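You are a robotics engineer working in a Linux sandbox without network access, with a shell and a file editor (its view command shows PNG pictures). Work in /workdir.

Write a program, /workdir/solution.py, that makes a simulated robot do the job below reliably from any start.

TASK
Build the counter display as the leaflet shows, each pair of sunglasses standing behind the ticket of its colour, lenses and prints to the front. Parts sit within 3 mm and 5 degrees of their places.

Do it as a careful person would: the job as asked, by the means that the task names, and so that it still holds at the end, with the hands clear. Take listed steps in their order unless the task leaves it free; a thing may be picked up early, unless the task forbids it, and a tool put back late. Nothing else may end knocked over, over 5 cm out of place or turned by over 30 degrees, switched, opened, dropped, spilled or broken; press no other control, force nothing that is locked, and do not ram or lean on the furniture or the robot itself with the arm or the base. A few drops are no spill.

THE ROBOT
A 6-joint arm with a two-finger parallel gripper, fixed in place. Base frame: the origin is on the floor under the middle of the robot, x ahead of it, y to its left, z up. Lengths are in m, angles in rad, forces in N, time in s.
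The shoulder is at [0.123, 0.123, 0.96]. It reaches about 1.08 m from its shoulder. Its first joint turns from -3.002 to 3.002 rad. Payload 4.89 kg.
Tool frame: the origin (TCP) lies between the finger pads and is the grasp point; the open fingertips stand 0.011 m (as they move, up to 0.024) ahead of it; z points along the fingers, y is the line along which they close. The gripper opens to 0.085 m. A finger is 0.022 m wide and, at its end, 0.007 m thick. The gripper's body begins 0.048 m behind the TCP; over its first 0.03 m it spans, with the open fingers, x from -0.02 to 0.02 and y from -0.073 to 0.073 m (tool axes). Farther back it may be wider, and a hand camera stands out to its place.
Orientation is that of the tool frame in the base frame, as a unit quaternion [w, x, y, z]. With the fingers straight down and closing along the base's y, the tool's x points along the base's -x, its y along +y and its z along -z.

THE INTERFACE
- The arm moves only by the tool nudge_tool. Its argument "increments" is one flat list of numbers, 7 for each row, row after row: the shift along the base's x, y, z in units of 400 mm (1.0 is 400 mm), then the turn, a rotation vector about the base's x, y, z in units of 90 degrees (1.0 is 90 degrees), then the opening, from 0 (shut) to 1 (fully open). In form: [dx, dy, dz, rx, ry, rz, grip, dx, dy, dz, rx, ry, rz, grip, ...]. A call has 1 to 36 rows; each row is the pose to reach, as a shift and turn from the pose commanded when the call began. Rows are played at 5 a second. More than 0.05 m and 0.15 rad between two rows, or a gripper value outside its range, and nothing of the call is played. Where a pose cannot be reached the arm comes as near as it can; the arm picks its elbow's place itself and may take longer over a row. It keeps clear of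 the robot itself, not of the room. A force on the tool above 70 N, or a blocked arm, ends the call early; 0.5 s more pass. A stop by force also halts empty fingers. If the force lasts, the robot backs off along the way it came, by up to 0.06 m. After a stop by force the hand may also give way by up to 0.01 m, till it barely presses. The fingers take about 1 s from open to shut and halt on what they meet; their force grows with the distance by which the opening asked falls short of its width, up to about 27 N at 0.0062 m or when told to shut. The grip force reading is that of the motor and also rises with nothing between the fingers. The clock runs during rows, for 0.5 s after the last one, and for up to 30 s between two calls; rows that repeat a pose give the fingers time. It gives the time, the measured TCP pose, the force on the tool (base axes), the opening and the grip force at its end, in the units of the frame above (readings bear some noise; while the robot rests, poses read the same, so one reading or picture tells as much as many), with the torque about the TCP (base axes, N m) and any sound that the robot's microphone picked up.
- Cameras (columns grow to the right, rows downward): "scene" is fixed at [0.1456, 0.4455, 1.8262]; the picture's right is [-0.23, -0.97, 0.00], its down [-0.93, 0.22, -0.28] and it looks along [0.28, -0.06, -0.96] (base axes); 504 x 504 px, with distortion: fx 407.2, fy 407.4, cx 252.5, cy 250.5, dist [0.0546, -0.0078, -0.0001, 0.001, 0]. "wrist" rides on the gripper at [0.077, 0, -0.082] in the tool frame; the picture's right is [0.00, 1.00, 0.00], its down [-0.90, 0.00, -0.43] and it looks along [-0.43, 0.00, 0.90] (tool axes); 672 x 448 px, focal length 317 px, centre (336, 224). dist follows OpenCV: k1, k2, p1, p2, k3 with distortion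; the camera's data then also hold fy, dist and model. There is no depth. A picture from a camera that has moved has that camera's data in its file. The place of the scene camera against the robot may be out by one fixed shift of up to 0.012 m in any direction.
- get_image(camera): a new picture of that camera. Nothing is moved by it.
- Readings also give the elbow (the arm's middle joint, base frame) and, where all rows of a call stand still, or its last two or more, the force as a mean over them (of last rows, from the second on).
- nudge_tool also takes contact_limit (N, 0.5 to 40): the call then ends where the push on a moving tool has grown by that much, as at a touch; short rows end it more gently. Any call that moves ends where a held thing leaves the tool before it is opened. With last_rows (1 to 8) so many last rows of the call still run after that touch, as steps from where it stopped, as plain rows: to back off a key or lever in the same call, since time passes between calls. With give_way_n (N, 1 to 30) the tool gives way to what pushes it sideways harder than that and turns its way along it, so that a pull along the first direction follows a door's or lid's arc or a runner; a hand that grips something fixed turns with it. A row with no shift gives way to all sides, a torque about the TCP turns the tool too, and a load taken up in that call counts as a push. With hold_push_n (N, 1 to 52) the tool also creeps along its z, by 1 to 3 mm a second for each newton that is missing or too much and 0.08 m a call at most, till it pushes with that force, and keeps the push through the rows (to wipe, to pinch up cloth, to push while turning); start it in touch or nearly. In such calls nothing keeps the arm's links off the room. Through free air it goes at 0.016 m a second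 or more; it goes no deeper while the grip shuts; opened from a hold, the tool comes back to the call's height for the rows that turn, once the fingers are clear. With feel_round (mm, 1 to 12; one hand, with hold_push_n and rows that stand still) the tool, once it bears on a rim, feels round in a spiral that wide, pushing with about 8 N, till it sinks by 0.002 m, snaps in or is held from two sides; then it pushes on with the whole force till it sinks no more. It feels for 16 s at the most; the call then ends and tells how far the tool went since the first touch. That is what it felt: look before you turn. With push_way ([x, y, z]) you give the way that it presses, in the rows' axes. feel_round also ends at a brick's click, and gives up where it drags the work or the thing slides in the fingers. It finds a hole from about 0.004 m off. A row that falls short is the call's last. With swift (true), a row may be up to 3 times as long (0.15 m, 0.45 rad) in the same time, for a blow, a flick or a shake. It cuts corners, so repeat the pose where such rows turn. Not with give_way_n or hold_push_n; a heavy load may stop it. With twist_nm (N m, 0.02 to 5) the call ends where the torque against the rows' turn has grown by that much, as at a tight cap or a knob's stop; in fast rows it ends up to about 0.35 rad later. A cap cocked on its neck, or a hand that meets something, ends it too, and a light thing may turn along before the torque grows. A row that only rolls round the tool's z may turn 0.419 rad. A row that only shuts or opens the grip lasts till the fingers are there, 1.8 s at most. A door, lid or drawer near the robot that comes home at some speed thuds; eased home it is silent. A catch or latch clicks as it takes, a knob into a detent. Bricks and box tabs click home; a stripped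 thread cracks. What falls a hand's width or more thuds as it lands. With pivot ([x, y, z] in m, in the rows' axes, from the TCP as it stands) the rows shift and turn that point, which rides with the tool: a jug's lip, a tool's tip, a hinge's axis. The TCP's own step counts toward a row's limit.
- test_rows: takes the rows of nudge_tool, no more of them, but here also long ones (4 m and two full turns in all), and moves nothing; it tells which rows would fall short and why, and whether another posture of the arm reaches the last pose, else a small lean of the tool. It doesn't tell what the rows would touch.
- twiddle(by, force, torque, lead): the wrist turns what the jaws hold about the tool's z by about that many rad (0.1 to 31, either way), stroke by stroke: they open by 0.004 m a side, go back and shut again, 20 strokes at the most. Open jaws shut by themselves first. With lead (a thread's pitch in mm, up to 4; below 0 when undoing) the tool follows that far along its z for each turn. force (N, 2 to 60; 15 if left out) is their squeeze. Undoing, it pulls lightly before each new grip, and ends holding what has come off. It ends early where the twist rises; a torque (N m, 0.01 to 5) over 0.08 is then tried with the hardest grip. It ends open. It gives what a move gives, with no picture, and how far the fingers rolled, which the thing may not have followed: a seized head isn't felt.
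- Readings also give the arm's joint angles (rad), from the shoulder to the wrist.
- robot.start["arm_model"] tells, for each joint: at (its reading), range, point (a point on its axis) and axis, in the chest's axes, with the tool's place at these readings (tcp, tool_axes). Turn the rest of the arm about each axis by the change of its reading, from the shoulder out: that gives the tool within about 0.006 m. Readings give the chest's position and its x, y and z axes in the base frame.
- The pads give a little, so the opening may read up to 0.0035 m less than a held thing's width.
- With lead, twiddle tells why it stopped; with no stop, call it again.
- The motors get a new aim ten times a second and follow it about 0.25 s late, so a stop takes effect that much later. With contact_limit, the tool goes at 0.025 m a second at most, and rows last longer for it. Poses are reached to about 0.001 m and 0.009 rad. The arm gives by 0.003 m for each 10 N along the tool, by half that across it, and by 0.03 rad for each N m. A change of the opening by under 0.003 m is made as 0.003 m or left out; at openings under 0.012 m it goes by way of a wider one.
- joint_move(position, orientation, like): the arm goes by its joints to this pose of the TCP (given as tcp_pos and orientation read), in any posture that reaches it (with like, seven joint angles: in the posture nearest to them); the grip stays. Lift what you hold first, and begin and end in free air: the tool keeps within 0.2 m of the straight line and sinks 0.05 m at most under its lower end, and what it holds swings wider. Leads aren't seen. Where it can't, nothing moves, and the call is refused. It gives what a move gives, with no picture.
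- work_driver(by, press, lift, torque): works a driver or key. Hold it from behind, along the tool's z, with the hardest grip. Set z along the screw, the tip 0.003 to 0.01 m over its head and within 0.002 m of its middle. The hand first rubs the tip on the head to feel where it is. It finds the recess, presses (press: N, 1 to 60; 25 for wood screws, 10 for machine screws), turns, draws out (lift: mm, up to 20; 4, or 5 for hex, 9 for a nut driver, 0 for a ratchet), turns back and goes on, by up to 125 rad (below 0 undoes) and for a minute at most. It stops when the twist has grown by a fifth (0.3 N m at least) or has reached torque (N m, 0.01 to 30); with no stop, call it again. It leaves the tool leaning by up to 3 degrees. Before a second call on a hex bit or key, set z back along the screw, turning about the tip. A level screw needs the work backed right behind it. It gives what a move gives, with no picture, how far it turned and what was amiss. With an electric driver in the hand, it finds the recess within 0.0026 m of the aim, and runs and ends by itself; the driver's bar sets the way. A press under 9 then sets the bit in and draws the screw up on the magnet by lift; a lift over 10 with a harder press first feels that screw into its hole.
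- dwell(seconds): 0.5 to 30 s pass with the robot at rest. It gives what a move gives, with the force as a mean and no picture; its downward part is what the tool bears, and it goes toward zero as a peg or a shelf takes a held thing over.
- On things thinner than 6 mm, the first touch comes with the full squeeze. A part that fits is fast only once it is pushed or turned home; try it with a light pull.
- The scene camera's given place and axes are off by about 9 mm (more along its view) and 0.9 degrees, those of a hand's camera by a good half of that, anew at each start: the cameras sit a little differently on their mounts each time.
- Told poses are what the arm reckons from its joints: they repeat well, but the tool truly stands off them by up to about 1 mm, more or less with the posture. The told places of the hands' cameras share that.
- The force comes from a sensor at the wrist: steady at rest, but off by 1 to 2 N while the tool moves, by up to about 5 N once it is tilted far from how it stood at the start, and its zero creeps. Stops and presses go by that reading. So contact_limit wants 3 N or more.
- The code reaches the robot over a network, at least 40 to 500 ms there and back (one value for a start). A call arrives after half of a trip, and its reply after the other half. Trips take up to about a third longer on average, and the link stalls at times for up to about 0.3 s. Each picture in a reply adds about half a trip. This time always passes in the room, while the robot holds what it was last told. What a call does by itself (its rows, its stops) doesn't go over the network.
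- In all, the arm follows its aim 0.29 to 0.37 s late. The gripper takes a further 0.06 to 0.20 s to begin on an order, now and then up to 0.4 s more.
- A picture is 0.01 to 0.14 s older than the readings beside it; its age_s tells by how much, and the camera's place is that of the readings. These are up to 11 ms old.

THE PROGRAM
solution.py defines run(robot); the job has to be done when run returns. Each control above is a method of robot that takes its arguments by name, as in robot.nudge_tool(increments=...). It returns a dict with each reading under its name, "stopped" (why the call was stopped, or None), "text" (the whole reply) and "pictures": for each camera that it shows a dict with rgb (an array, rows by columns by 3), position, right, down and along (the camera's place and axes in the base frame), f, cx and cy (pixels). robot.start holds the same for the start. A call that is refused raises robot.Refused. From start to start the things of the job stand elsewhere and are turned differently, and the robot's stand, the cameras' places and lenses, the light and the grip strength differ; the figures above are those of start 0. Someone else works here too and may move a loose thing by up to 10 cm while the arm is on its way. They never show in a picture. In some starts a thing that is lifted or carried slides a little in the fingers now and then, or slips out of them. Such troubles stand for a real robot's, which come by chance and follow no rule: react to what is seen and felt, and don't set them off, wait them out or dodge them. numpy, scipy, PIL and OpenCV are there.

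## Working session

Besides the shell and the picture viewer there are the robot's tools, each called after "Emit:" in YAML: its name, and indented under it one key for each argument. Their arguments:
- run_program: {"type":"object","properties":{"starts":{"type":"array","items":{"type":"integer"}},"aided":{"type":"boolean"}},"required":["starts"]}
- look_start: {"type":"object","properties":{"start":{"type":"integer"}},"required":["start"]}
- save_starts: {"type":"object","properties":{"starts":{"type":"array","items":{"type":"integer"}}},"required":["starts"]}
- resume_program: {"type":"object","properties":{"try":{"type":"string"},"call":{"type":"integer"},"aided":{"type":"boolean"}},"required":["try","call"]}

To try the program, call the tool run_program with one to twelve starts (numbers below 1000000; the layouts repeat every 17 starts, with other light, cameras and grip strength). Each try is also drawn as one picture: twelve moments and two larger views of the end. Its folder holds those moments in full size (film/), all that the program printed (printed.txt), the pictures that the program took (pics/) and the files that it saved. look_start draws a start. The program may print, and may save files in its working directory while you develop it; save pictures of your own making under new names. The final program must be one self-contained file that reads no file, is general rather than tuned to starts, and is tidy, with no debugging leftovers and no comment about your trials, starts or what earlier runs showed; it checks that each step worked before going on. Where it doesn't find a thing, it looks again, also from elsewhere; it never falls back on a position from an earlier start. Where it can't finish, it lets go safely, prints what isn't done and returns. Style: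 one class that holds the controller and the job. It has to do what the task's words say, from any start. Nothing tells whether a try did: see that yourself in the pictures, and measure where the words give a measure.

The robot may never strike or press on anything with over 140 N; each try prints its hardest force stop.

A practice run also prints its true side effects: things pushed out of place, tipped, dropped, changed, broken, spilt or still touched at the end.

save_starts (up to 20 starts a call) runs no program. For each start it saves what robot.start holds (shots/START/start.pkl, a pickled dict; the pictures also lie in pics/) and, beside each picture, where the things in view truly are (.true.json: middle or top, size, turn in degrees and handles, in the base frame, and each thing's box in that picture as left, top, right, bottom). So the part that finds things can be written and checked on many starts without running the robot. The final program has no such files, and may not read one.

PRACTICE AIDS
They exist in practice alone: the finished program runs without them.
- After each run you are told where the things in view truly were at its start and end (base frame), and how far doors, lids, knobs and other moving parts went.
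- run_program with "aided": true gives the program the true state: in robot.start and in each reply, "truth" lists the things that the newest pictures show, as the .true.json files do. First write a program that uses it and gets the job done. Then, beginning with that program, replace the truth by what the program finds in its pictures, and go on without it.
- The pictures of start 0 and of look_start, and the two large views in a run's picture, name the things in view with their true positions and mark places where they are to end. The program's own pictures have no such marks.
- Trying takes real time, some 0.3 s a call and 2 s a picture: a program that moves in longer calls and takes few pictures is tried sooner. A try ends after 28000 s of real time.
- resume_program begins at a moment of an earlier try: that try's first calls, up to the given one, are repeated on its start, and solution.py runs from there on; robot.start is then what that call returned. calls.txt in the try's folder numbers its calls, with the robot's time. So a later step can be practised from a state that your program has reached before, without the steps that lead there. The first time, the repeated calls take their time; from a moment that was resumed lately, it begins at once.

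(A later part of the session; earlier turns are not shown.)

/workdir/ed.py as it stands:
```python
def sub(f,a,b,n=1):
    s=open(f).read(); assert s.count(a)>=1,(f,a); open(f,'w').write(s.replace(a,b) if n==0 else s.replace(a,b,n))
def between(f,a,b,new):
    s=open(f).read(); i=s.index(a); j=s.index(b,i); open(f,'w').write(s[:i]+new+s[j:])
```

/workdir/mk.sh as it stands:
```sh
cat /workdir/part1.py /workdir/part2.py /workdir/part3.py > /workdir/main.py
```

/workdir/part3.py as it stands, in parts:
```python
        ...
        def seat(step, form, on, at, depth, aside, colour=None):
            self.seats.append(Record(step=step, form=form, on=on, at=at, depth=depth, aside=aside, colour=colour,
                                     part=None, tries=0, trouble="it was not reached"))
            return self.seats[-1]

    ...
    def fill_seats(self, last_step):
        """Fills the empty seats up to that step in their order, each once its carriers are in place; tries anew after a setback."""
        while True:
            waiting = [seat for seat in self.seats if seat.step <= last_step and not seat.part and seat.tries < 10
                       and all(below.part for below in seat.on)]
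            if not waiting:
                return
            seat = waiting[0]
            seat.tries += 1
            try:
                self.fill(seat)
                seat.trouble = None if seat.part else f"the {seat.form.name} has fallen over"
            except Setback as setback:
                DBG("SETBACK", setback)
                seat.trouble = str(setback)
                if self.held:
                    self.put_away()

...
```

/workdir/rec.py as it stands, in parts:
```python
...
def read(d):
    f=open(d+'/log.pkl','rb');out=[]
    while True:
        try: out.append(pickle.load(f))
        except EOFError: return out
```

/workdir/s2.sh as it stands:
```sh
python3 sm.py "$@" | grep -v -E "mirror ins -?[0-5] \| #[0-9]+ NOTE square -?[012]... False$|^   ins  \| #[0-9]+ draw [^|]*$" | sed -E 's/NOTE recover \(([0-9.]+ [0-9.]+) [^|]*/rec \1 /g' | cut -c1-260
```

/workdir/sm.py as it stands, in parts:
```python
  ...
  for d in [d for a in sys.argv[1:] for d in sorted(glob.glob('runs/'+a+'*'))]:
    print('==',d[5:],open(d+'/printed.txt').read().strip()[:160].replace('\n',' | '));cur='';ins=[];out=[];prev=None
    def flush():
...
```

```bash
cd /workdir && python3 - <<'E'
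from ed import sub
sub('part3.py','''                DBG("SETBACK", setback)
                seat.trouble = str(setback)
''','''                DBG("SETBACK", setback)
                print(f"Setback in step {seat.step}: {setback}.")
                seat.trouble = str(setback)
''')
sub('sm.py',"open(d+'/printed.txt').read().strip()[:160]","''.join(l for l in open(d+'/printed.txt') if not l.startswith('Setback')).strip()[:160]")
E
sh mk.sh; cmp solution.py wrapper_cur.py
```

```text
(no output)
```

Emit:
run_program:
  starts: [186,187,188,189,190,191,192,193,194,195]
  aided: true

```text
start 186: the program ran to its end; ended at 1208 s after 576 calls; force stops 0; side effects: none; picture: runs/082_start186/film.png
truly, at the start (base frame, m): display base middle [0.599, 0.517, 0.751], turned -43.0 degrees; short post middle [0.571, 0.264, 0.763], turned 147.0 degrees; display cradle middle [0.177, 0.605, 0.751], turned -56.0 degrees; blue ticket middle [0.446, 0.334, 0.757], turned -42.0 degrees; blue sunglasses middle [0.782, 0.287, 0.764], turned -32.0 degrees; short post middle [0.96, 0.367, 0.763], turned 149.0 degrees; display cradle middle [0.284, 0.625, 0.751], turned -39.0 degrees; yellow ticket middle [0.401, 0.374, 0.757], turned -42.0 degrees; yellow sunglasses middle [0.879, 0.436, 0.764], turned -51.0 degrees; tall post middle [0.894, 0.21, 0.794], turned -42.0 degrees; display cradle middle [0.341, 0.713, 0.751], turned -37.0 degrees; pink ticket middle [0.357, 0.414, 0.757], turned -42.0 degrees; pink sunglasses middle [0.614, 0.149, 0.764], turned -52.0 degrees; tall post middle [0.927, 0.247, 0.794], turned -42.0 degrees; display cradle middle [0.458, 0.778, 0.751], turned 124.0 degrees; green ticket middle [0.491, 0.294, 0.757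], turned -42.0 degrees
truly, at the end (base frame, m): display base middle [0.599, 0.517, 0.751], turned -43.0 degrees; display cradle middle [0.619, 0.414, 0.793], turned -43.0 degrees; blue ticket middle [0.481, 0.516, 0.809], turned -44.0 degrees; blue sunglasses middle [0.498, 0.534, 0.822], turned -44.0 degrees; display cradle middle [0.494, 0.531, 0.793], turned -43.0 degrees; yellow ticket middle [0.606, 0.399, 0.809], turned -43.0 degrees; yellow sunglasses middle [0.623, 0.419, 0.822], turned -45.0 degrees; tall post middle [0.548, 0.587, 0.794], turned -43.0 degrees; display cradle middle [0.668, 0.466, 0.843], turned -43.0 degrees; pink ticket middle [0.53, 0.569, 0.859], turned -43.0 degrees; pink sunglasses middle [0.549, 0.586, 0.872], turned -44.0 degrees; tall post middle [0.672, 0.47, 0.794], turned 47.0 degrees; display cradle middle [0.544, 0.583, 0.843], turned -43.0 degrees; green ticket middle [0.654, 0.452, 0.859], turned -43.0 degrees; green sunglasses middle [0.672, 0.47, 0.872], turned -43.0 degrees; grooved upright middle [0.595, 0.622, 0.829], turned -43.0 degrees

start 187: the program ran to its end; ended at 1272 s after 627 calls; force stops 0; side effects: none; picture: runs/082_start187/film.png
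truly, at the start (base frame, m): display base middle [0.502, 0.636, 0.751], turned -45.0 degrees; short post middle [0.904, 0.445, 0.763], turned 64.0 degrees; display cradle middle [0.144, 0.652, 0.751], turned 128.0 degrees; blue ticket middle [0.368, 0.41, 0.757], turned -52.0 degrees; blue sunglasses middle [0.699, 0.359, 0.764], turned -47.0 degrees; short post middle [0.495, 0.35, 0.763], turned 111.0 degrees; display cradle middle [0.191, 0.722, 0.751], turned -44.0 degrees; yellow ticket middle [0.331, 0.457, 0.757], turned -52.0 degrees; yellow sunglasses middle [0.725, 0.448, 0.764], turned -24.0 degrees; tall post middle [0.77, 0.206, 0.794], turned -39.0 degrees; display cradle middle [0.264, 0.787, 0.751], turned -45.0 degrees; pink ticket middle [0.294, 0.504, 0.757], turned -52.0 degrees; pink sunglasses middle [0.594, 0.216, 0.764], turned 106.0 degrees; tall post middle [0.802, 0.245, 0.794], turned -39.0 degrees; display cradle middle [0.376, 0.881, 0.751], turned 63.0 degrees; green ticket middle [0.405, 0.363, 0.757], turned -52.0 degrees
truly, at the end (base frame, m): display base middle [0.502, 0.636, 0.751], turned -45.0 degrees; display cradle middle [0.518, 0.532, 0.793], turned -46.0 degrees; blue ticket middle [0.384, 0.64, 0.809], turned -45.0 degrees; blue sunglasses middle [0.403, 0.658, 0.822], turned -47.0 degrees; display cradle middle [0.569, 0.583, 0.843], turned -45.0 degrees; yellow ticket middle [0.504, 0.518, 0.809], turned -46.0 degrees; yellow sunglasses middle [0.523, 0.536, 0.822], turned -47.0 degrees; tall post middle [0.454, 0.707, 0.794], turned -46.0 degrees; display cradle middle [0.399, 0.653, 0.793], turned -45.0 degrees; pink ticket middle [0.436, 0.689, 0.859], turned -45.0 degrees; pink sunglasses middle [0.455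, 0.707, 0.872], turned -46.0 degrees; tall post middle [0.573, 0.587, 0.794], turned 45.0 degrees; display cradle middle [0.45, 0.703, 0.843], turned -45.0 degrees; green ticket middle [0.555, 0.57, 0.859], turned -45.0 degrees; green sunglasses middle [0.574, 0.587, 0.872], turned -44.0 degrees; grooved upright middle [0.502, 0.741, 0.829], turned 135.0 degrees
Setback in step 3: the header has slid to the fingertips.
Setback in step 6: the cradle left the fingers.
Setback in step 6: the cradle is no longer where it was.
Setback in step 7: the ticket left the fingers.

start 188: the program ran to its end; ended at 1217 s after 616 calls; force stops 0; side effects: none; picture: runs/082_start188/film.png
truly, at the start (base frame, m): display base middle [0.661, 0.541, 0.751], turned -48.0 degrees; short post middle [0.916, 0.009, 0.763], turned -103.0 degrees; display cradle middle [0.294, 0.584, 0.751], turned 142.0 degrees; blue ticket middle [0.557, 0.323, 0.757], turned -38.0 degrees; blue sunglasses middle [0.861, 0.281, 0.764], turned -44.0 degrees; short post middle [0.83, 0.162, 0.763], turned -104.0 degrees; display cradle middle [0.349, 0.692, 0.751], turned -41.0 degrees; yellow ticket middle [0.51, 0.36, 0.757], turned -38.0 degrees; yellow sunglasses middle [0.944, 0.339, 0.764], turned -15.0 degrees; tall post middle [0.897, 0.12, 0.794], turned -42.0 degrees; display cradle middle [0.462, 0.748, 0.751], turned -55.0 degrees; pink ticket middle [0.463, 0.397, 0.757], turned -38.0 degrees; pink sunglasses middle [0.677, 0.16, 0.764], turned -47.0 degrees; tall post middle [0.93, 0.157, 0.794], turned -42.0 degrees; display cradle middle [0.478, 0.928, 0.751], turned -32.0 degrees; green ticket middle [0.604, 0.286, 0.757], turned -38.0 degrees
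truly, at the end (base frame, m): display base middle [0.639, 0.522, 0.751], turned -48.0 degrees; display cradle middle [0.537, 0.543, 0.793], turned -48.0 degrees; blue ticket middle [0.522, 0.53, 0.809], turned -48.0 degrees; blue sunglasses middle [0.541, 0.548, 0.822], turned -49.0 degrees; display cradle middle [0.589, 0.592, 0.843], turned -47.0 degrees; yellow ticket middle [0.637, 0.404, 0.809], turned -48.0 degrees; yellow sunglasses middle [0.656, 0.423, 0.822], turned -49.0 degrees; tall post middle [0.594, 0.595, 0.794], turned -48.0 degrees; display cradle middle [0.651, 0.417, 0.793], turned -48.0 degrees; pink ticket middle [0.575, 0.578, 0.859], turned -47.0 degrees; pink sunglasses middle [0.594, 0.595, 0.872], turned -49.0 degrees; tall post middle [0.708, 0.47, 0.794], turned 42.0 degrees; display cradle middle [0.704, 0.466, 0.843], turned -47.0 degrees; green ticket middle [0.69, 0.453, 0.859], turned -47.0 degrees; green sunglasses middle [0.709, 0.47, 0.872], turned -47.0 degrees; grooved upright middle [0.644, 0.627, 0.829], turned -47.0 degrees
Setback in step 7: the ticket left the fingers.
Setback in step 8: the sunglasses left the fingers.

start 189: the program ran to its end; ended at 1192 s after 566 calls; force stops 0; side effects: none; picture: runs/082_start189/film.png
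truly, at the start (base frame, m): display base middle [0.572, 0.646, 0.751], turned -40.0 degrees; short post middle [0.87, 0.246, 0.763], turned -169.0 degrees; display cradle middle [0.149, 0.735, 0.751], turned -44.0 degrees; blue ticket middle [0.395, 0.455, 0.757], turned -38.0 degrees; blue sunglasses middle [0.737, 0.419, 0.764], turned -48.0 degrees; short post middle [0.823, 0.164, 0.763], turned -64.0 degrees; display cradle middle [0.259, 0.738, 0.751], turned -38.0 degrees; yellow ticket middle [0.348, 0.492, 0.757], turned -38.0 degrees; yellow sunglasses middle [0.824, 0.504, 0.764], turned -51.0 degrees; tall post middle [0.768, 0.272, 0.794], turned -44.0 degrees; display cradle middle [0.33, 0.826, 0.751], turned -63.0 degrees; pink ticket middle [0.3, 0.528, 0.757], turned -38.0 degrees; pink sunglasses middle [0.577, 0.272, 0.764], turned -75.0 degrees; tall post middle [0.803, 0.308, 0.794], turned -44.0 degrees; display cradle middle [0.428, 0.945, 0.751], turned 35.0 degrees; green ticket middle [0.443, 0.419, 0.757], turned -38.0 degrees
truly, at the end (base frame, m): display base middle [0.545, 0.613, 0.751], turned -39.0 degrees; display cradle middle [0.572, 0.512, 0.793], turned -39.0 degrees; blue ticket middle [0.428, 0.604, 0.809], turned -39.0 degrees; blue sunglasses middle [0.444, 0.624, 0.822], turned -41.0 degrees; display cradle middle [0.618, 0.567, 0.843], turned -40.0 degrees; yellow ticket middle [0.559, 0.496, 0.809], turned -40.0 degrees; yellow sunglasses middle [0.576, 0.516, 0.822], turned -40.0 degrees; tall post middle [0.489, 0.679, 0.794], turned -40.0 degrees; display cradle middle [0.44, 0.619, 0.793], turned -40.0 degrees; pink ticket middle [0.473, 0.66, 0.859], turned -40.0 degrees; pink sunglasses middle [0.49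, 0.68, 0.872], turned -41.0 degrees; tall post middle [0.621, 0.571, 0.794], turned 51.0 degrees; display cradle middle [0.486, 0.675, 0.843], turned -40.0 degrees; green ticket middle [0.605, 0.552, 0.859], turned -40.0 degrees; green sunglasses middle [0.622, 0.571, 0.872], turned -39.0 degrees; grooved upright middle [0.534, 0.718, 0.829], turned 140.0 degrees

start 190: the program ran to its end; ended at 1266 s after 583 calls; force stops 0; side effects: none; picture: runs/082_start190/film.png
truly, at the start (base frame, m): display base middle [0.568, 0.59, 0.751], turned -46.0 degrees; short post middle [0.546, 0.404, 0.763], turned -129.0 degrees; display cradle middle [0.217, 0.665, 0.751], turned -38.0 degrees; blue ticket middle [0.41, 0.414, 0.757], turned -44.0 degrees; blue sunglasses middle [0.768, 0.342, 0.764], turned -50.0 degrees; short post middle [0.962, 0.451, 0.763], turned 154.0 degrees; display cradle middle [0.282, 0.722, 0.751], turned -50.0 degrees; yellow ticket middle [0.367, 0.455, 0.757], turned -44.0 degrees; yellow sunglasses middle [0.816, 0.423, 0.764], turned -48.0 degrees; tall post middle [0.784, 0.19, 0.794], turned -44.0 degrees; display cradle middle [0.341, 0.785, 0.751], turned -43.0 degrees; pink ticket middle [0.323, 0.497, 0.757], turned -44.0 degrees; pink sunglasses middle [0.627, 0.241, 0.764], turned -8.0 degrees; tall post middle [0.819, 0.226, 0.794], turned -44.0 degrees; display cradle middle [0.455, 0.868, 0.751], turned -147.0 degrees; green ticket middle [0.454, 0.373, 0.757], turned -44.0 degrees
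truly, at the end (base frame, m): display base middle [0.568, 0.59, 0.751], turned -46.0 degrees; display cradle middle [0.583, 0.487, 0.793], turned -46.0 degrees; blue ticket middle [0.45, 0.594, 0.809], turned -46.0 degrees; blue sunglasses middle [0.468, 0.612, 0.822], turned -46.0 degrees; display cradle middle [0.463, 0.608, 0.793], turned -45.0 degrees; yellow ticket middle [0.569, 0.473, 0.809], turned -45.0 degrees; yellow sunglasses middle [0.588, 0.491, 0.822], turned -48.0 degrees; tall post middle [0.519, 0.662, 0.794], turned -45.0 degrees; display cradle middle [0.515, 0.658, 0.843], turned -45.0 degrees; pink ticket middle [0.502, 0.645, 0.859], turned -45.0 degrees; pink sunglasses middle [0.519, 0.663, 0.872], turned -47.0 degrees; tall post middle [0.639, 0.541, 0.794], turned 44.0 degrees; display cradle middle [0.635, 0.537, 0.843], turned -46.0 degrees; green ticket middle [0.621, 0.523, 0.859], turned -46.0 degrees; green sunglasses middle [0.639, 0.541, 0.872], turned -46.0 degrees; grooved upright middle [0.568, 0.696, 0.829], turned 134.0 degrees
Setback in step 8: the sunglasses does not sit right.

start 191: the program ran to its end; ended at 1209 s after 580 calls; force stops 0; side effects: none; picture: runs/082_start191/film.png
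truly, at the start (base frame, m): display base middle [0.668, 0.539, 0.751], turned -47.0 degrees; short post middle [0.664, 0.276, 0.763], turned -137.0 degrees; display cradle middle [0.259, 0.683, 0.751], turned 141.0 degrees; blue ticket middle [0.508, 0.391, 0.757], turned -38.0 degrees; blue sunglasses middle [0.835, 0.301, 0.764], turned -45.0 degrees; short post middle [0.898, 0.465, 0.763], turned -3.0 degrees; display cradle middle [0.358, 0.555, 0.751], turned 60.0 degrees; yellow ticket middle [0.46, 0.428, 0.757], turned -38.0 degrees; yellow sunglasses middle [0.868, 0.343, 0.764], turned -47.0 degrees; tall post middle [0.926, 0.153, 0.794], turned -30.0 degrees; display cradle middle [0.392, 0.712, 0.751], turned -44.0 degrees; pink ticket middle [0.413, 0.465, 0.757], turned -38.0 degrees; pink sunglasses middle [0.633, 0.232, 0.764], turned -42.0 degrees; tall post middle [0.951, 0.196, 0.794], turned -30.0 degrees; display cradle middle [0.471, 0.816, 0.751], turned 30.0 degrees; green ticket middle [0.555, 0.353, 0.757], turned -38.0 degrees
truly, at the end (base frame, m): display base middle [0.644, 0.517, 0.751], turned -47.0 degrees; display cradle middle [0.657, 0.413, 0.793], turned -47.0 degrees; blue ticket middle [0.527, 0.524, 0.809], turned -47.0 degrees; blue sunglasses middle [0.545, 0.542, 0.822], turned -48.0 degrees; display cradle middle [0.541, 0.538, 0.793], turned -47.0 degrees; yellow ticket middle [0.642, 0.4, 0.809], turned -47.0 degrees; yellow sunglasses middle [0.661, 0.418, 0.822], turned -49.0 degrees; tall post middle [0.598, 0.59, 0.794], turned -47.0 degrees; display cradle middle [0.71, 0.462, 0.843], turned -47.0 degrees; pink ticket middle [0.579, 0.573, 0.859], turned -47.0 degrees; pink sunglasses middle [0.598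, 0.59, 0.872], turned -47.0 degrees; tall post middle [0.713, 0.466, 0.794], turned 43.0 degrees; display cradle middle [0.593, 0.586, 0.843], turned -47.0 degrees; green ticket middle [0.696, 0.448, 0.859], turned -47.0 degrees; green sunglasses middle [0.713, 0.466, 0.872], turned -47.0 degrees; grooved upright middle [0.647, 0.622, 0.829], turned -47.0 degrees
Setback in step 5: the cradle left the fingers.
Setback in step 6: the cradle is no longer where it was.

start 192: the program ran to its end; ended at 1512 s after 663 calls; force stops 0; side effects: none; picture: runs/082_start192/film.png
truly, at the start (base frame, m): display base middle [0.797, 0.038, 0.751], turned -90.0 degrees; short post middle [0.679, -0.248, 0.763], turned -113.0 degrees; display cradle middle [0.572, 0.382, 0.751], turned 93.0 degrees; blue ticket middle [0.558, 0.064, 0.757], turned -84.0 degrees; blue sunglasses middle [0.746, -0.235, 0.764], turned -90.0 degrees; short post middle [0.841, -0.206, 0.763], turned 98.0 degrees; display cradle middle [0.674, 0.336, 0.751], turned -90.0 degrees; yellow ticket middle [0.551, 0.124, 0.757], turned -84.0 degrees; yellow sunglasses middle [0.926, -0.234, 0.764], turned -123.0 degrees; tall post middle [0.706, -0.405, 0.794], turned -83.0 degrees; display cradle middle [0.766, 0.375, 0.751], turned -83.0 degrees; pink ticket middle [0.545, 0.183, 0.757], turned -84.0 degrees; pink sunglasses middle [0.579, -0.161, 0.764], turned -90.0 degrees; tall post middle [0.756, -0.399, 0.794], turned -83.0 degrees; display cradle middle [0.926, 0.374, 0.751], turned -167.0 degrees; green ticket middle [0.564, 0.004, 0.757], turned -84.0 degrees
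truly, at the end (base frame, m): display base middle [0.797, 0.038, 0.751], turned -90.0 degrees; display cradle middle [0.807, 0.123, 0.843], turned -91.0 degrees; blue ticket middle [0.716, 0.124, 0.809], turned -90.0 degrees; blue sunglasses middle [0.742, 0.124, 0.822], turned -91.0 degrees; display cradle middle [0.735, -0.046, 0.793], turned -90.0 degrees; yellow ticket middle [0.715, -0.046, 0.809], turned -90.0 degrees; yellow sunglasses middle [0.742, -0.047, 0.822], turned -91.0 degrees; tall post middle [0.813, 0.123, 0.794], turned 90.0 degrees; display cradle middle [0.736, 0.124, 0.793], turned -90.0 degrees; pink ticket middle [0.788, 0.123, 0.859], turned -91.0 degrees; pink sunglasses middle [0.814, 0.122, 0.872], turned -91.0 degrees; tall post middle [0.812, -0.047, 0.794], turned 90.0 degrees; display cradle middle [0.807, -0.047, 0.843], turned -90.0 degrees; green ticket middle [0.787, -0.047, 0.859], turned -90.0 degrees; green sunglasses middle [0.812, -0.047, 0.872], turned -90.0 degrees; grooved upright middle [0.871, 0.112, 0.829], turned 90.0 degrees
Setback in step 4: the tall post left the fingers.
Setback in step 5: the cradle is no longer where it was.
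Setback in step 8: the sunglasses does not sit right.
Setback in step 8: the sunglasses does not sit right.

start 193: the program ran to its end; ended at 1388 s after 584 calls; force stops 0; side effects: none; picture: runs/082_start193/film.png
truly, at the start (base frame, m): display base middle [0.561, 0.522, 0.751], turned -45.0 degrees; short post middle [0.647, 0.299, 0.763], turned -81.0 degrees; display cradle middle [0.217, 0.601, 0.751], turned 127.0 degrees; blue ticket middle [0.462, 0.322, 0.757], turned -50.0 degrees; blue sunglasses middle [0.779, 0.276, 0.764], turned -53.0 degrees; short post middle [0.683, 0.12, 0.763], turned -121.0 degrees; display cradle middle [0.282, 0.663, 0.751], turned -44.0 degrees; yellow ticket middle [0.424, 0.368, 0.757], turned -50.0 degrees; yellow sunglasses middle [0.828, 0.355, 0.764], turned -51.0 degrees; tall post middle [0.835, 0.144, 0.794], turned -40.0 degrees; display cradle middle [0.36, 0.717, 0.751], turned -51.0 degrees; pink ticket middle [0.386, 0.414, 0.757], turned -50.0 degrees; pink sunglasses middle [0.608, 0.189, 0.764], turned 98.0 degrees; tall post middle [0.867, 0.182, 0.794], turned -40.0 degrees; display cradle middle [0.556, 0.862, 0.751], turned -162.0 degrees; green ticket middle [0.501, 0.276, 0.757], turned -50.0 degrees
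truly, at the end (base frame, m): display base middle [0.561, 0.522, 0.751], turned -45.0 degrees; display cradle middle [0.508, 0.589, 0.843], turned -45.0 degrees; blue ticket middle [0.444, 0.524, 0.809], turned -44.0 degrees; blue sunglasses middle [0.461, 0.543, 0.822], turned -46.0 degrees; display cradle middle [0.458, 0.538, 0.793], turned -45.0 degrees; yellow ticket middle [0.564, 0.404, 0.809], turned -45.0 degrees; yellow sunglasses middle [0.582, 0.423, 0.822], turned -46.0 degrees; tall post middle [0.512, 0.593, 0.794], turned -45.0 degrees; display cradle middle [0.578, 0.418, 0.793], turned -45.0 degrees; pink ticket middle [0.494, 0.575, 0.859], turned -45.0 degrees; pink sunglasses middle [0.512, 0.593, 0.872], turned -46.0 degrees; tall post middle [0.633, 0.473, 0.794], turned 45.0 degrees; display cradle middle [0.629, 0.469, 0.843], turned -45.0 degrees; green ticket middle [0.615, 0.455, 0.859], turned -45.0 degrees; green sunglasses middle [0.633, 0.473, 0.872], turned -45.0 degrees; grooved upright middle [0.56, 0.627, 0.829], turned 135.0 degrees
Setback in step 6: the cradle is no longer where it was.

start 194: the program ran to its end; ended at 1343 s after 608 calls; force stops 0; side effects: none; picture: runs/082_start194/film.png
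truly, at the start (base frame, m): display base middle [0.565, 0.52, 0.751], turned -44.0 degrees; short post middle [0.708, 0.115, 0.763], turned -164.0 degrees; display cradle middle [0.203, 0.599, 0.751], turned -41.0 degrees; blue ticket middle [0.444, 0.348, 0.757], turned -39.0 degrees; blue sunglasses middle [0.765, 0.285, 0.764], turned 142.0 degrees; short post middle [0.656, 0.119, 0.763], turned -134.0 degrees; display cradle middle [0.259, 0.663, 0.751], turned -45.0 degrees; yellow ticket middle [0.397, 0.386, 0.757], turned -39.0 degrees; yellow sunglasses middle [0.872, 0.356, 0.764], turned -71.0 degrees; tall post middle [0.862, 0.13, 0.794], turned -50.0 degrees; display cradle middle [0.343, 0.715, 0.751], turned -53.0 degrees; pink ticket middle [0.35, 0.423, 0.757], turned -39.0 degrees; pink sunglasses middle [0.582, 0.2, 0.764], turned -33.0 degrees; tall post middle [0.9, 0.162, 0.794], turned -50.0 degrees; display cradle middle [0.437, 0.878, 0.751], turned -118.0 degrees; green ticket middle [0.491, 0.311, 0.757], turned -39.0 degrees
truly, at the end (base frame, m): display base middle [0.565, 0.52, 0.751], turned -44.0 degrees; display cradle middle [0.584, 0.416, 0.793], turned -44.0 degrees; blue ticket middle [0.448, 0.52, 0.809], turned -43.0 degrees; blue sunglasses middle [0.466, 0.538, 0.822], turned -45.0 degrees; display cradle middle [0.511, 0.585, 0.843], turned -44.0 degrees; yellow ticket middle [0.571, 0.402, 0.809], turned -44.0 degrees; yellow sunglasses middle [0.589, 0.421, 0.822], turned -44.0 degrees; tall post middle [0.515, 0.59, 0.794], turned -44.0 degrees; display cradle middle [0.461, 0.535, 0.793], turned -43.0 degrees; pink ticket middle [0.497, 0.571, 0.859], turned -44.0 degrees; pink sunglasses middle [0.515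, 0.589, 0.872], turned -45.0 degrees; tall post middle [0.638, 0.473, 0.794], turned 46.0 degrees; display cradle middle [0.634, 0.469, 0.843], turned -43.0 degrees; green ticket middle [0.62, 0.455, 0.859], turned -43.0 degrees; green sunglasses middle [0.638, 0.474, 0.872], turned -43.0 degrees; grooved upright middle [0.562, 0.625, 0.829], turned -44.0 degrees
Setback in step 8: the sunglasses is no longer where it was.

start 195: the program ran to its end; ended at 1230 s after 567 calls; force stops 0; side effects: none; picture: runs/082_start195/film.png
truly, at the start (base frame, m): display base middle [0.503, 0.61, 0.751], turned -39.0 degrees; short post middle [0.642, 0.199, 0.763], turned -84.0 degrees; display cradle middle [0.158, 0.661, 0.751], turned -49.0 degrees; blue ticket middle [0.373, 0.398, 0.757], turned -47.0 degrees; blue sunglasses middle [0.707, 0.374, 0.764], turned -48.0 degrees; short post middle [0.508, 0.401, 0.763], turned -69.0 degrees; display cradle middle [0.211, 0.731, 0.751], turned -49.0 degrees; yellow ticket middle [0.332, 0.442, 0.757], turned -47.0 degrees; yellow sunglasses middle [0.823, 0.453, 0.764], turned -40.0 degrees; tall post middle [0.843, 0.233, 0.794], turned -40.0 degrees; display cradle middle [0.281, 0.806, 0.751], turned -44.0 degrees; pink ticket middle [0.291, 0.486, 0.757], turned -47.0 degrees; pink sunglasses middle [0.559, 0.267, 0.764], turned 160.0 degrees; tall post middle [0.876, 0.271, 0.794], turned -40.0 degrees; display cradle middle [0.392, 0.893, 0.751], turned 74.0 degrees; green ticket middle [0.413, 0.353, 0.757], turned -47.0 degrees
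truly, at the end (base frame, m): display base middle [0.503, 0.61, 0.751], turned -39.0 degrees; display cradle middle [0.576, 0.564, 0.843], turned -39.0 degrees; blue ticket middle [0.385, 0.601, 0.809], turned -39.0 degrees; blue sunglasses middle [0.402, 0.622, 0.822], turned -42.0 degrees; display cradle middle [0.53, 0.509, 0.793], turned -40.0 degrees; yellow ticket middle [0.517, 0.494, 0.809], turned -39.0 degrees; yellow sunglasses middle [0.533, 0.514, 0.822], turned -40.0 degrees; tall post middle [0.447, 0.677, 0.794], turned -39.0 degrees; display cradle middle [0.398, 0.616, 0.793], turned -39.0 degrees; pink ticket middle [0.431, 0.657, 0.859], turned -39.0 degrees; pink sunglasses middle [0.449, 0.677, 0.872], turned -39.0 degrees; tall post middle [0.579, 0.569, 0.794], turned 51.0 degrees; display cradle middle [0.443, 0.672, 0.843], turned -39.0 degrees; green ticket middle [0.563, 0.549, 0.858], turned -39.0 degrees; green sunglasses middle [0.579, 0.567, 0.872], turned -39.0 degrees; grooved upright middle [0.492, 0.715, 0.829], turned -39.0 degrees
Setback in step 5: the cradle is no longer where it was.
```

```bash
cd /workdir && sh s2.sh 082 | head -80
```

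```text
== 082_start186 
  #64 upright ins 0 | #66 NOTE ends post rack 18.0 0.52 0.14
  #213 short post ins 14 0 | 
  #375 ticket yellow ins 6 6 | 
  truth n=16 bad=0 
== 082_start187 
  #59 upright ins 0 | #69 slid x-0.1 z18.9 r-0 g0.79
  #114 header ins  | #128 slid x-0.2 z15.5 r-0 g0.87 | #128 SETBACK the header has slid to the fingertips
  #311 cradle ins  | #320 SETBACK the cradle left the fingers
  #329 cradle ins 0 | #331 moved? cradle None 0.07 668 0.60 82.4 | #352 travel 250 240 -2.15 [19.3 48.4]
  #378 ticket blue ins 7 | #390 slid x-0.2 z3.6 r-0 g0.68
  #435 ticket pink ins  | #446 SETBACK the ticket left the fingers
  #446 ticket pink ins 6 | #453 rec 0.82 0.65 
  #479 ticket green ins 6 7 | 
  #567 sunglasses pink ins 2 | #581 slid x-2.6 z-0.9 r2 g0.83
  truth n=15 bad=0 
== 082_start188 
  #207 short post ins -1 | #217 slid x0.2 z6.3 r-0 g0.88
  #329 cradle ins -1 | #331 draw [-56.7 -91.9 -0.03] 30.0 | #347 slid x-0.8 z0.4 r4 g0.88
  #416 ticket pink ins  | #427 SETBACK the ticket left the fingers
  #427 ticket pink ins 6 | #434 rec 0.89 0.59 
  #494 sunglasses blue ins  | #503 SETBACK the sunglasses left the fingers
  #503 sunglasses blue ins 3 | #510 rec 0.80 0.59 
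  truth n=15 bad=0 
== 082_start189 
  #402 ticket pink ins 6 7 | 
  truth n=15 bad=0 
== 082_start190 
  #419 ticket green ins 7 7 | 
  #504 sunglasses pink ins 2 | #530 placed sunglasses 1134 (0.75 0.46 [2.73 0.33 0.45] [0.26 0.52 -0.13]) (0.78 0.47 [2.73 0.37 0.63] [0.52 0.67 -0.11]) | #530 SETBACK the sunglasses does not sit right
  truth n=15 bad=0 
== 082_start191 
  #268 cradle ins  | #277 SETBACK the cradle left the fingers
  #277 cradle ins 1 | #284 rec 0.81 0.69 | #295 slid x-0.1 z5.7 r0 g0.94
  #329 cradle ins  | #333 SETBACK the cradle is no longer where it was
  #333 cradle ins -0 | #335 moved? cradle None 0.14 672 0.83 57.4
  #438 ticket green ins 7 | #453 slid x-0.1 z3.3 r-0 g1.00
  truth n=15 bad=0 
== 082_start192 
  #87 mirror ins -0 | #102 NOTE square 6.63 False | #109 NOTE square 0.08 False
  #152 tall post ins  | #163 SETBACK the tall post left the fingers
  #163 tall post ins  | #170 rec 0.79 0.72 | #176 rec 0.89 0.68 | #176 NOTE stand up 10.7 [-1.00 -0.00 0.00] [362.0 -147.0] [[1.00 0.00 
  #210 tall post ins -0 | #217 rec 0.87 0.63 
  #313 cradle ins 0 | #325 slid x0.1 z5.2 r0 g0.94
  #335 cradle ins  | #339 SETBACK the cradle is no longer where it was
  #362 cradle ins -0 | #364 moved? cradle None 0.25 755 0.76 78.7
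  #559 sunglasses yellow ins 3 | #571 slid x4.5 z-0.8 r3 g0.72 | #585 placed sunglasses 1066 (0.75 0.47 [-0.09 -2.35 0.63] [-0.10 0.05 0.47]) (0.81 0.49 [-0.14 -1.65 0.93] [2.86 -0.02 0.55]) | #585 SETBACK the sunglasses does not sit right
  #585 sunglasses yellow ins 2 | #606 placed sunglasses 1117 (0.78 0.49 [0.46 2.09 -0.12] [-0.87 -0.22 -0.65]) (0.80 0.49 [0.50 2.15 0.05] [-0.68 0.14 -0.55]) | #606 SETBACK the sunglasses does not sit right
  #609 sunglasses pink ins 3 | #622 slid x1.5 z-0.9 r0 g0.82
  truth n=15 bad=0 
== 082_start193 
  #308 cradle ins  | #312 SETBACK the cradle is no longer where it was
  #312 cradle ins -0 | #314 moved? cradle None 0.10 848 0.71 84.7
  #392 ticket pink ins 7 6 | 
  #541 sunglasses green ins 2 | #572 draw [2.47 2.48 0.00] 5.00
  truth n=15 bad=0 
== 082_start194 
  #427 ticket green ins 6 7 | 
  #539 sunglasses green ins  | #543 SETBACK the sunglasses is no longer where it was
  #543 sunglasses green ins  | #550 rec 0.61 0.48 | #556 rec 0.60 0.48 | #556 NOTE stand up 16.0 [-0.00 0.00 1.00] [475.3 -257.7] [[-0.28 -0.96
  #571 sunglasses green ins 2 | #578 rec 0.82 0.57 
  truth n=15 bad=0 
== 082_start195 
  #264 cradle ins  | #268 SETBACK the cradle is no longer where it was
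  #268 cradle ins 0 | #270 moved? cradle None 0.18 848 0.72 78.7
  #396 ticket pink ins 6 7 | 
  truth n=15 bad=0 
```

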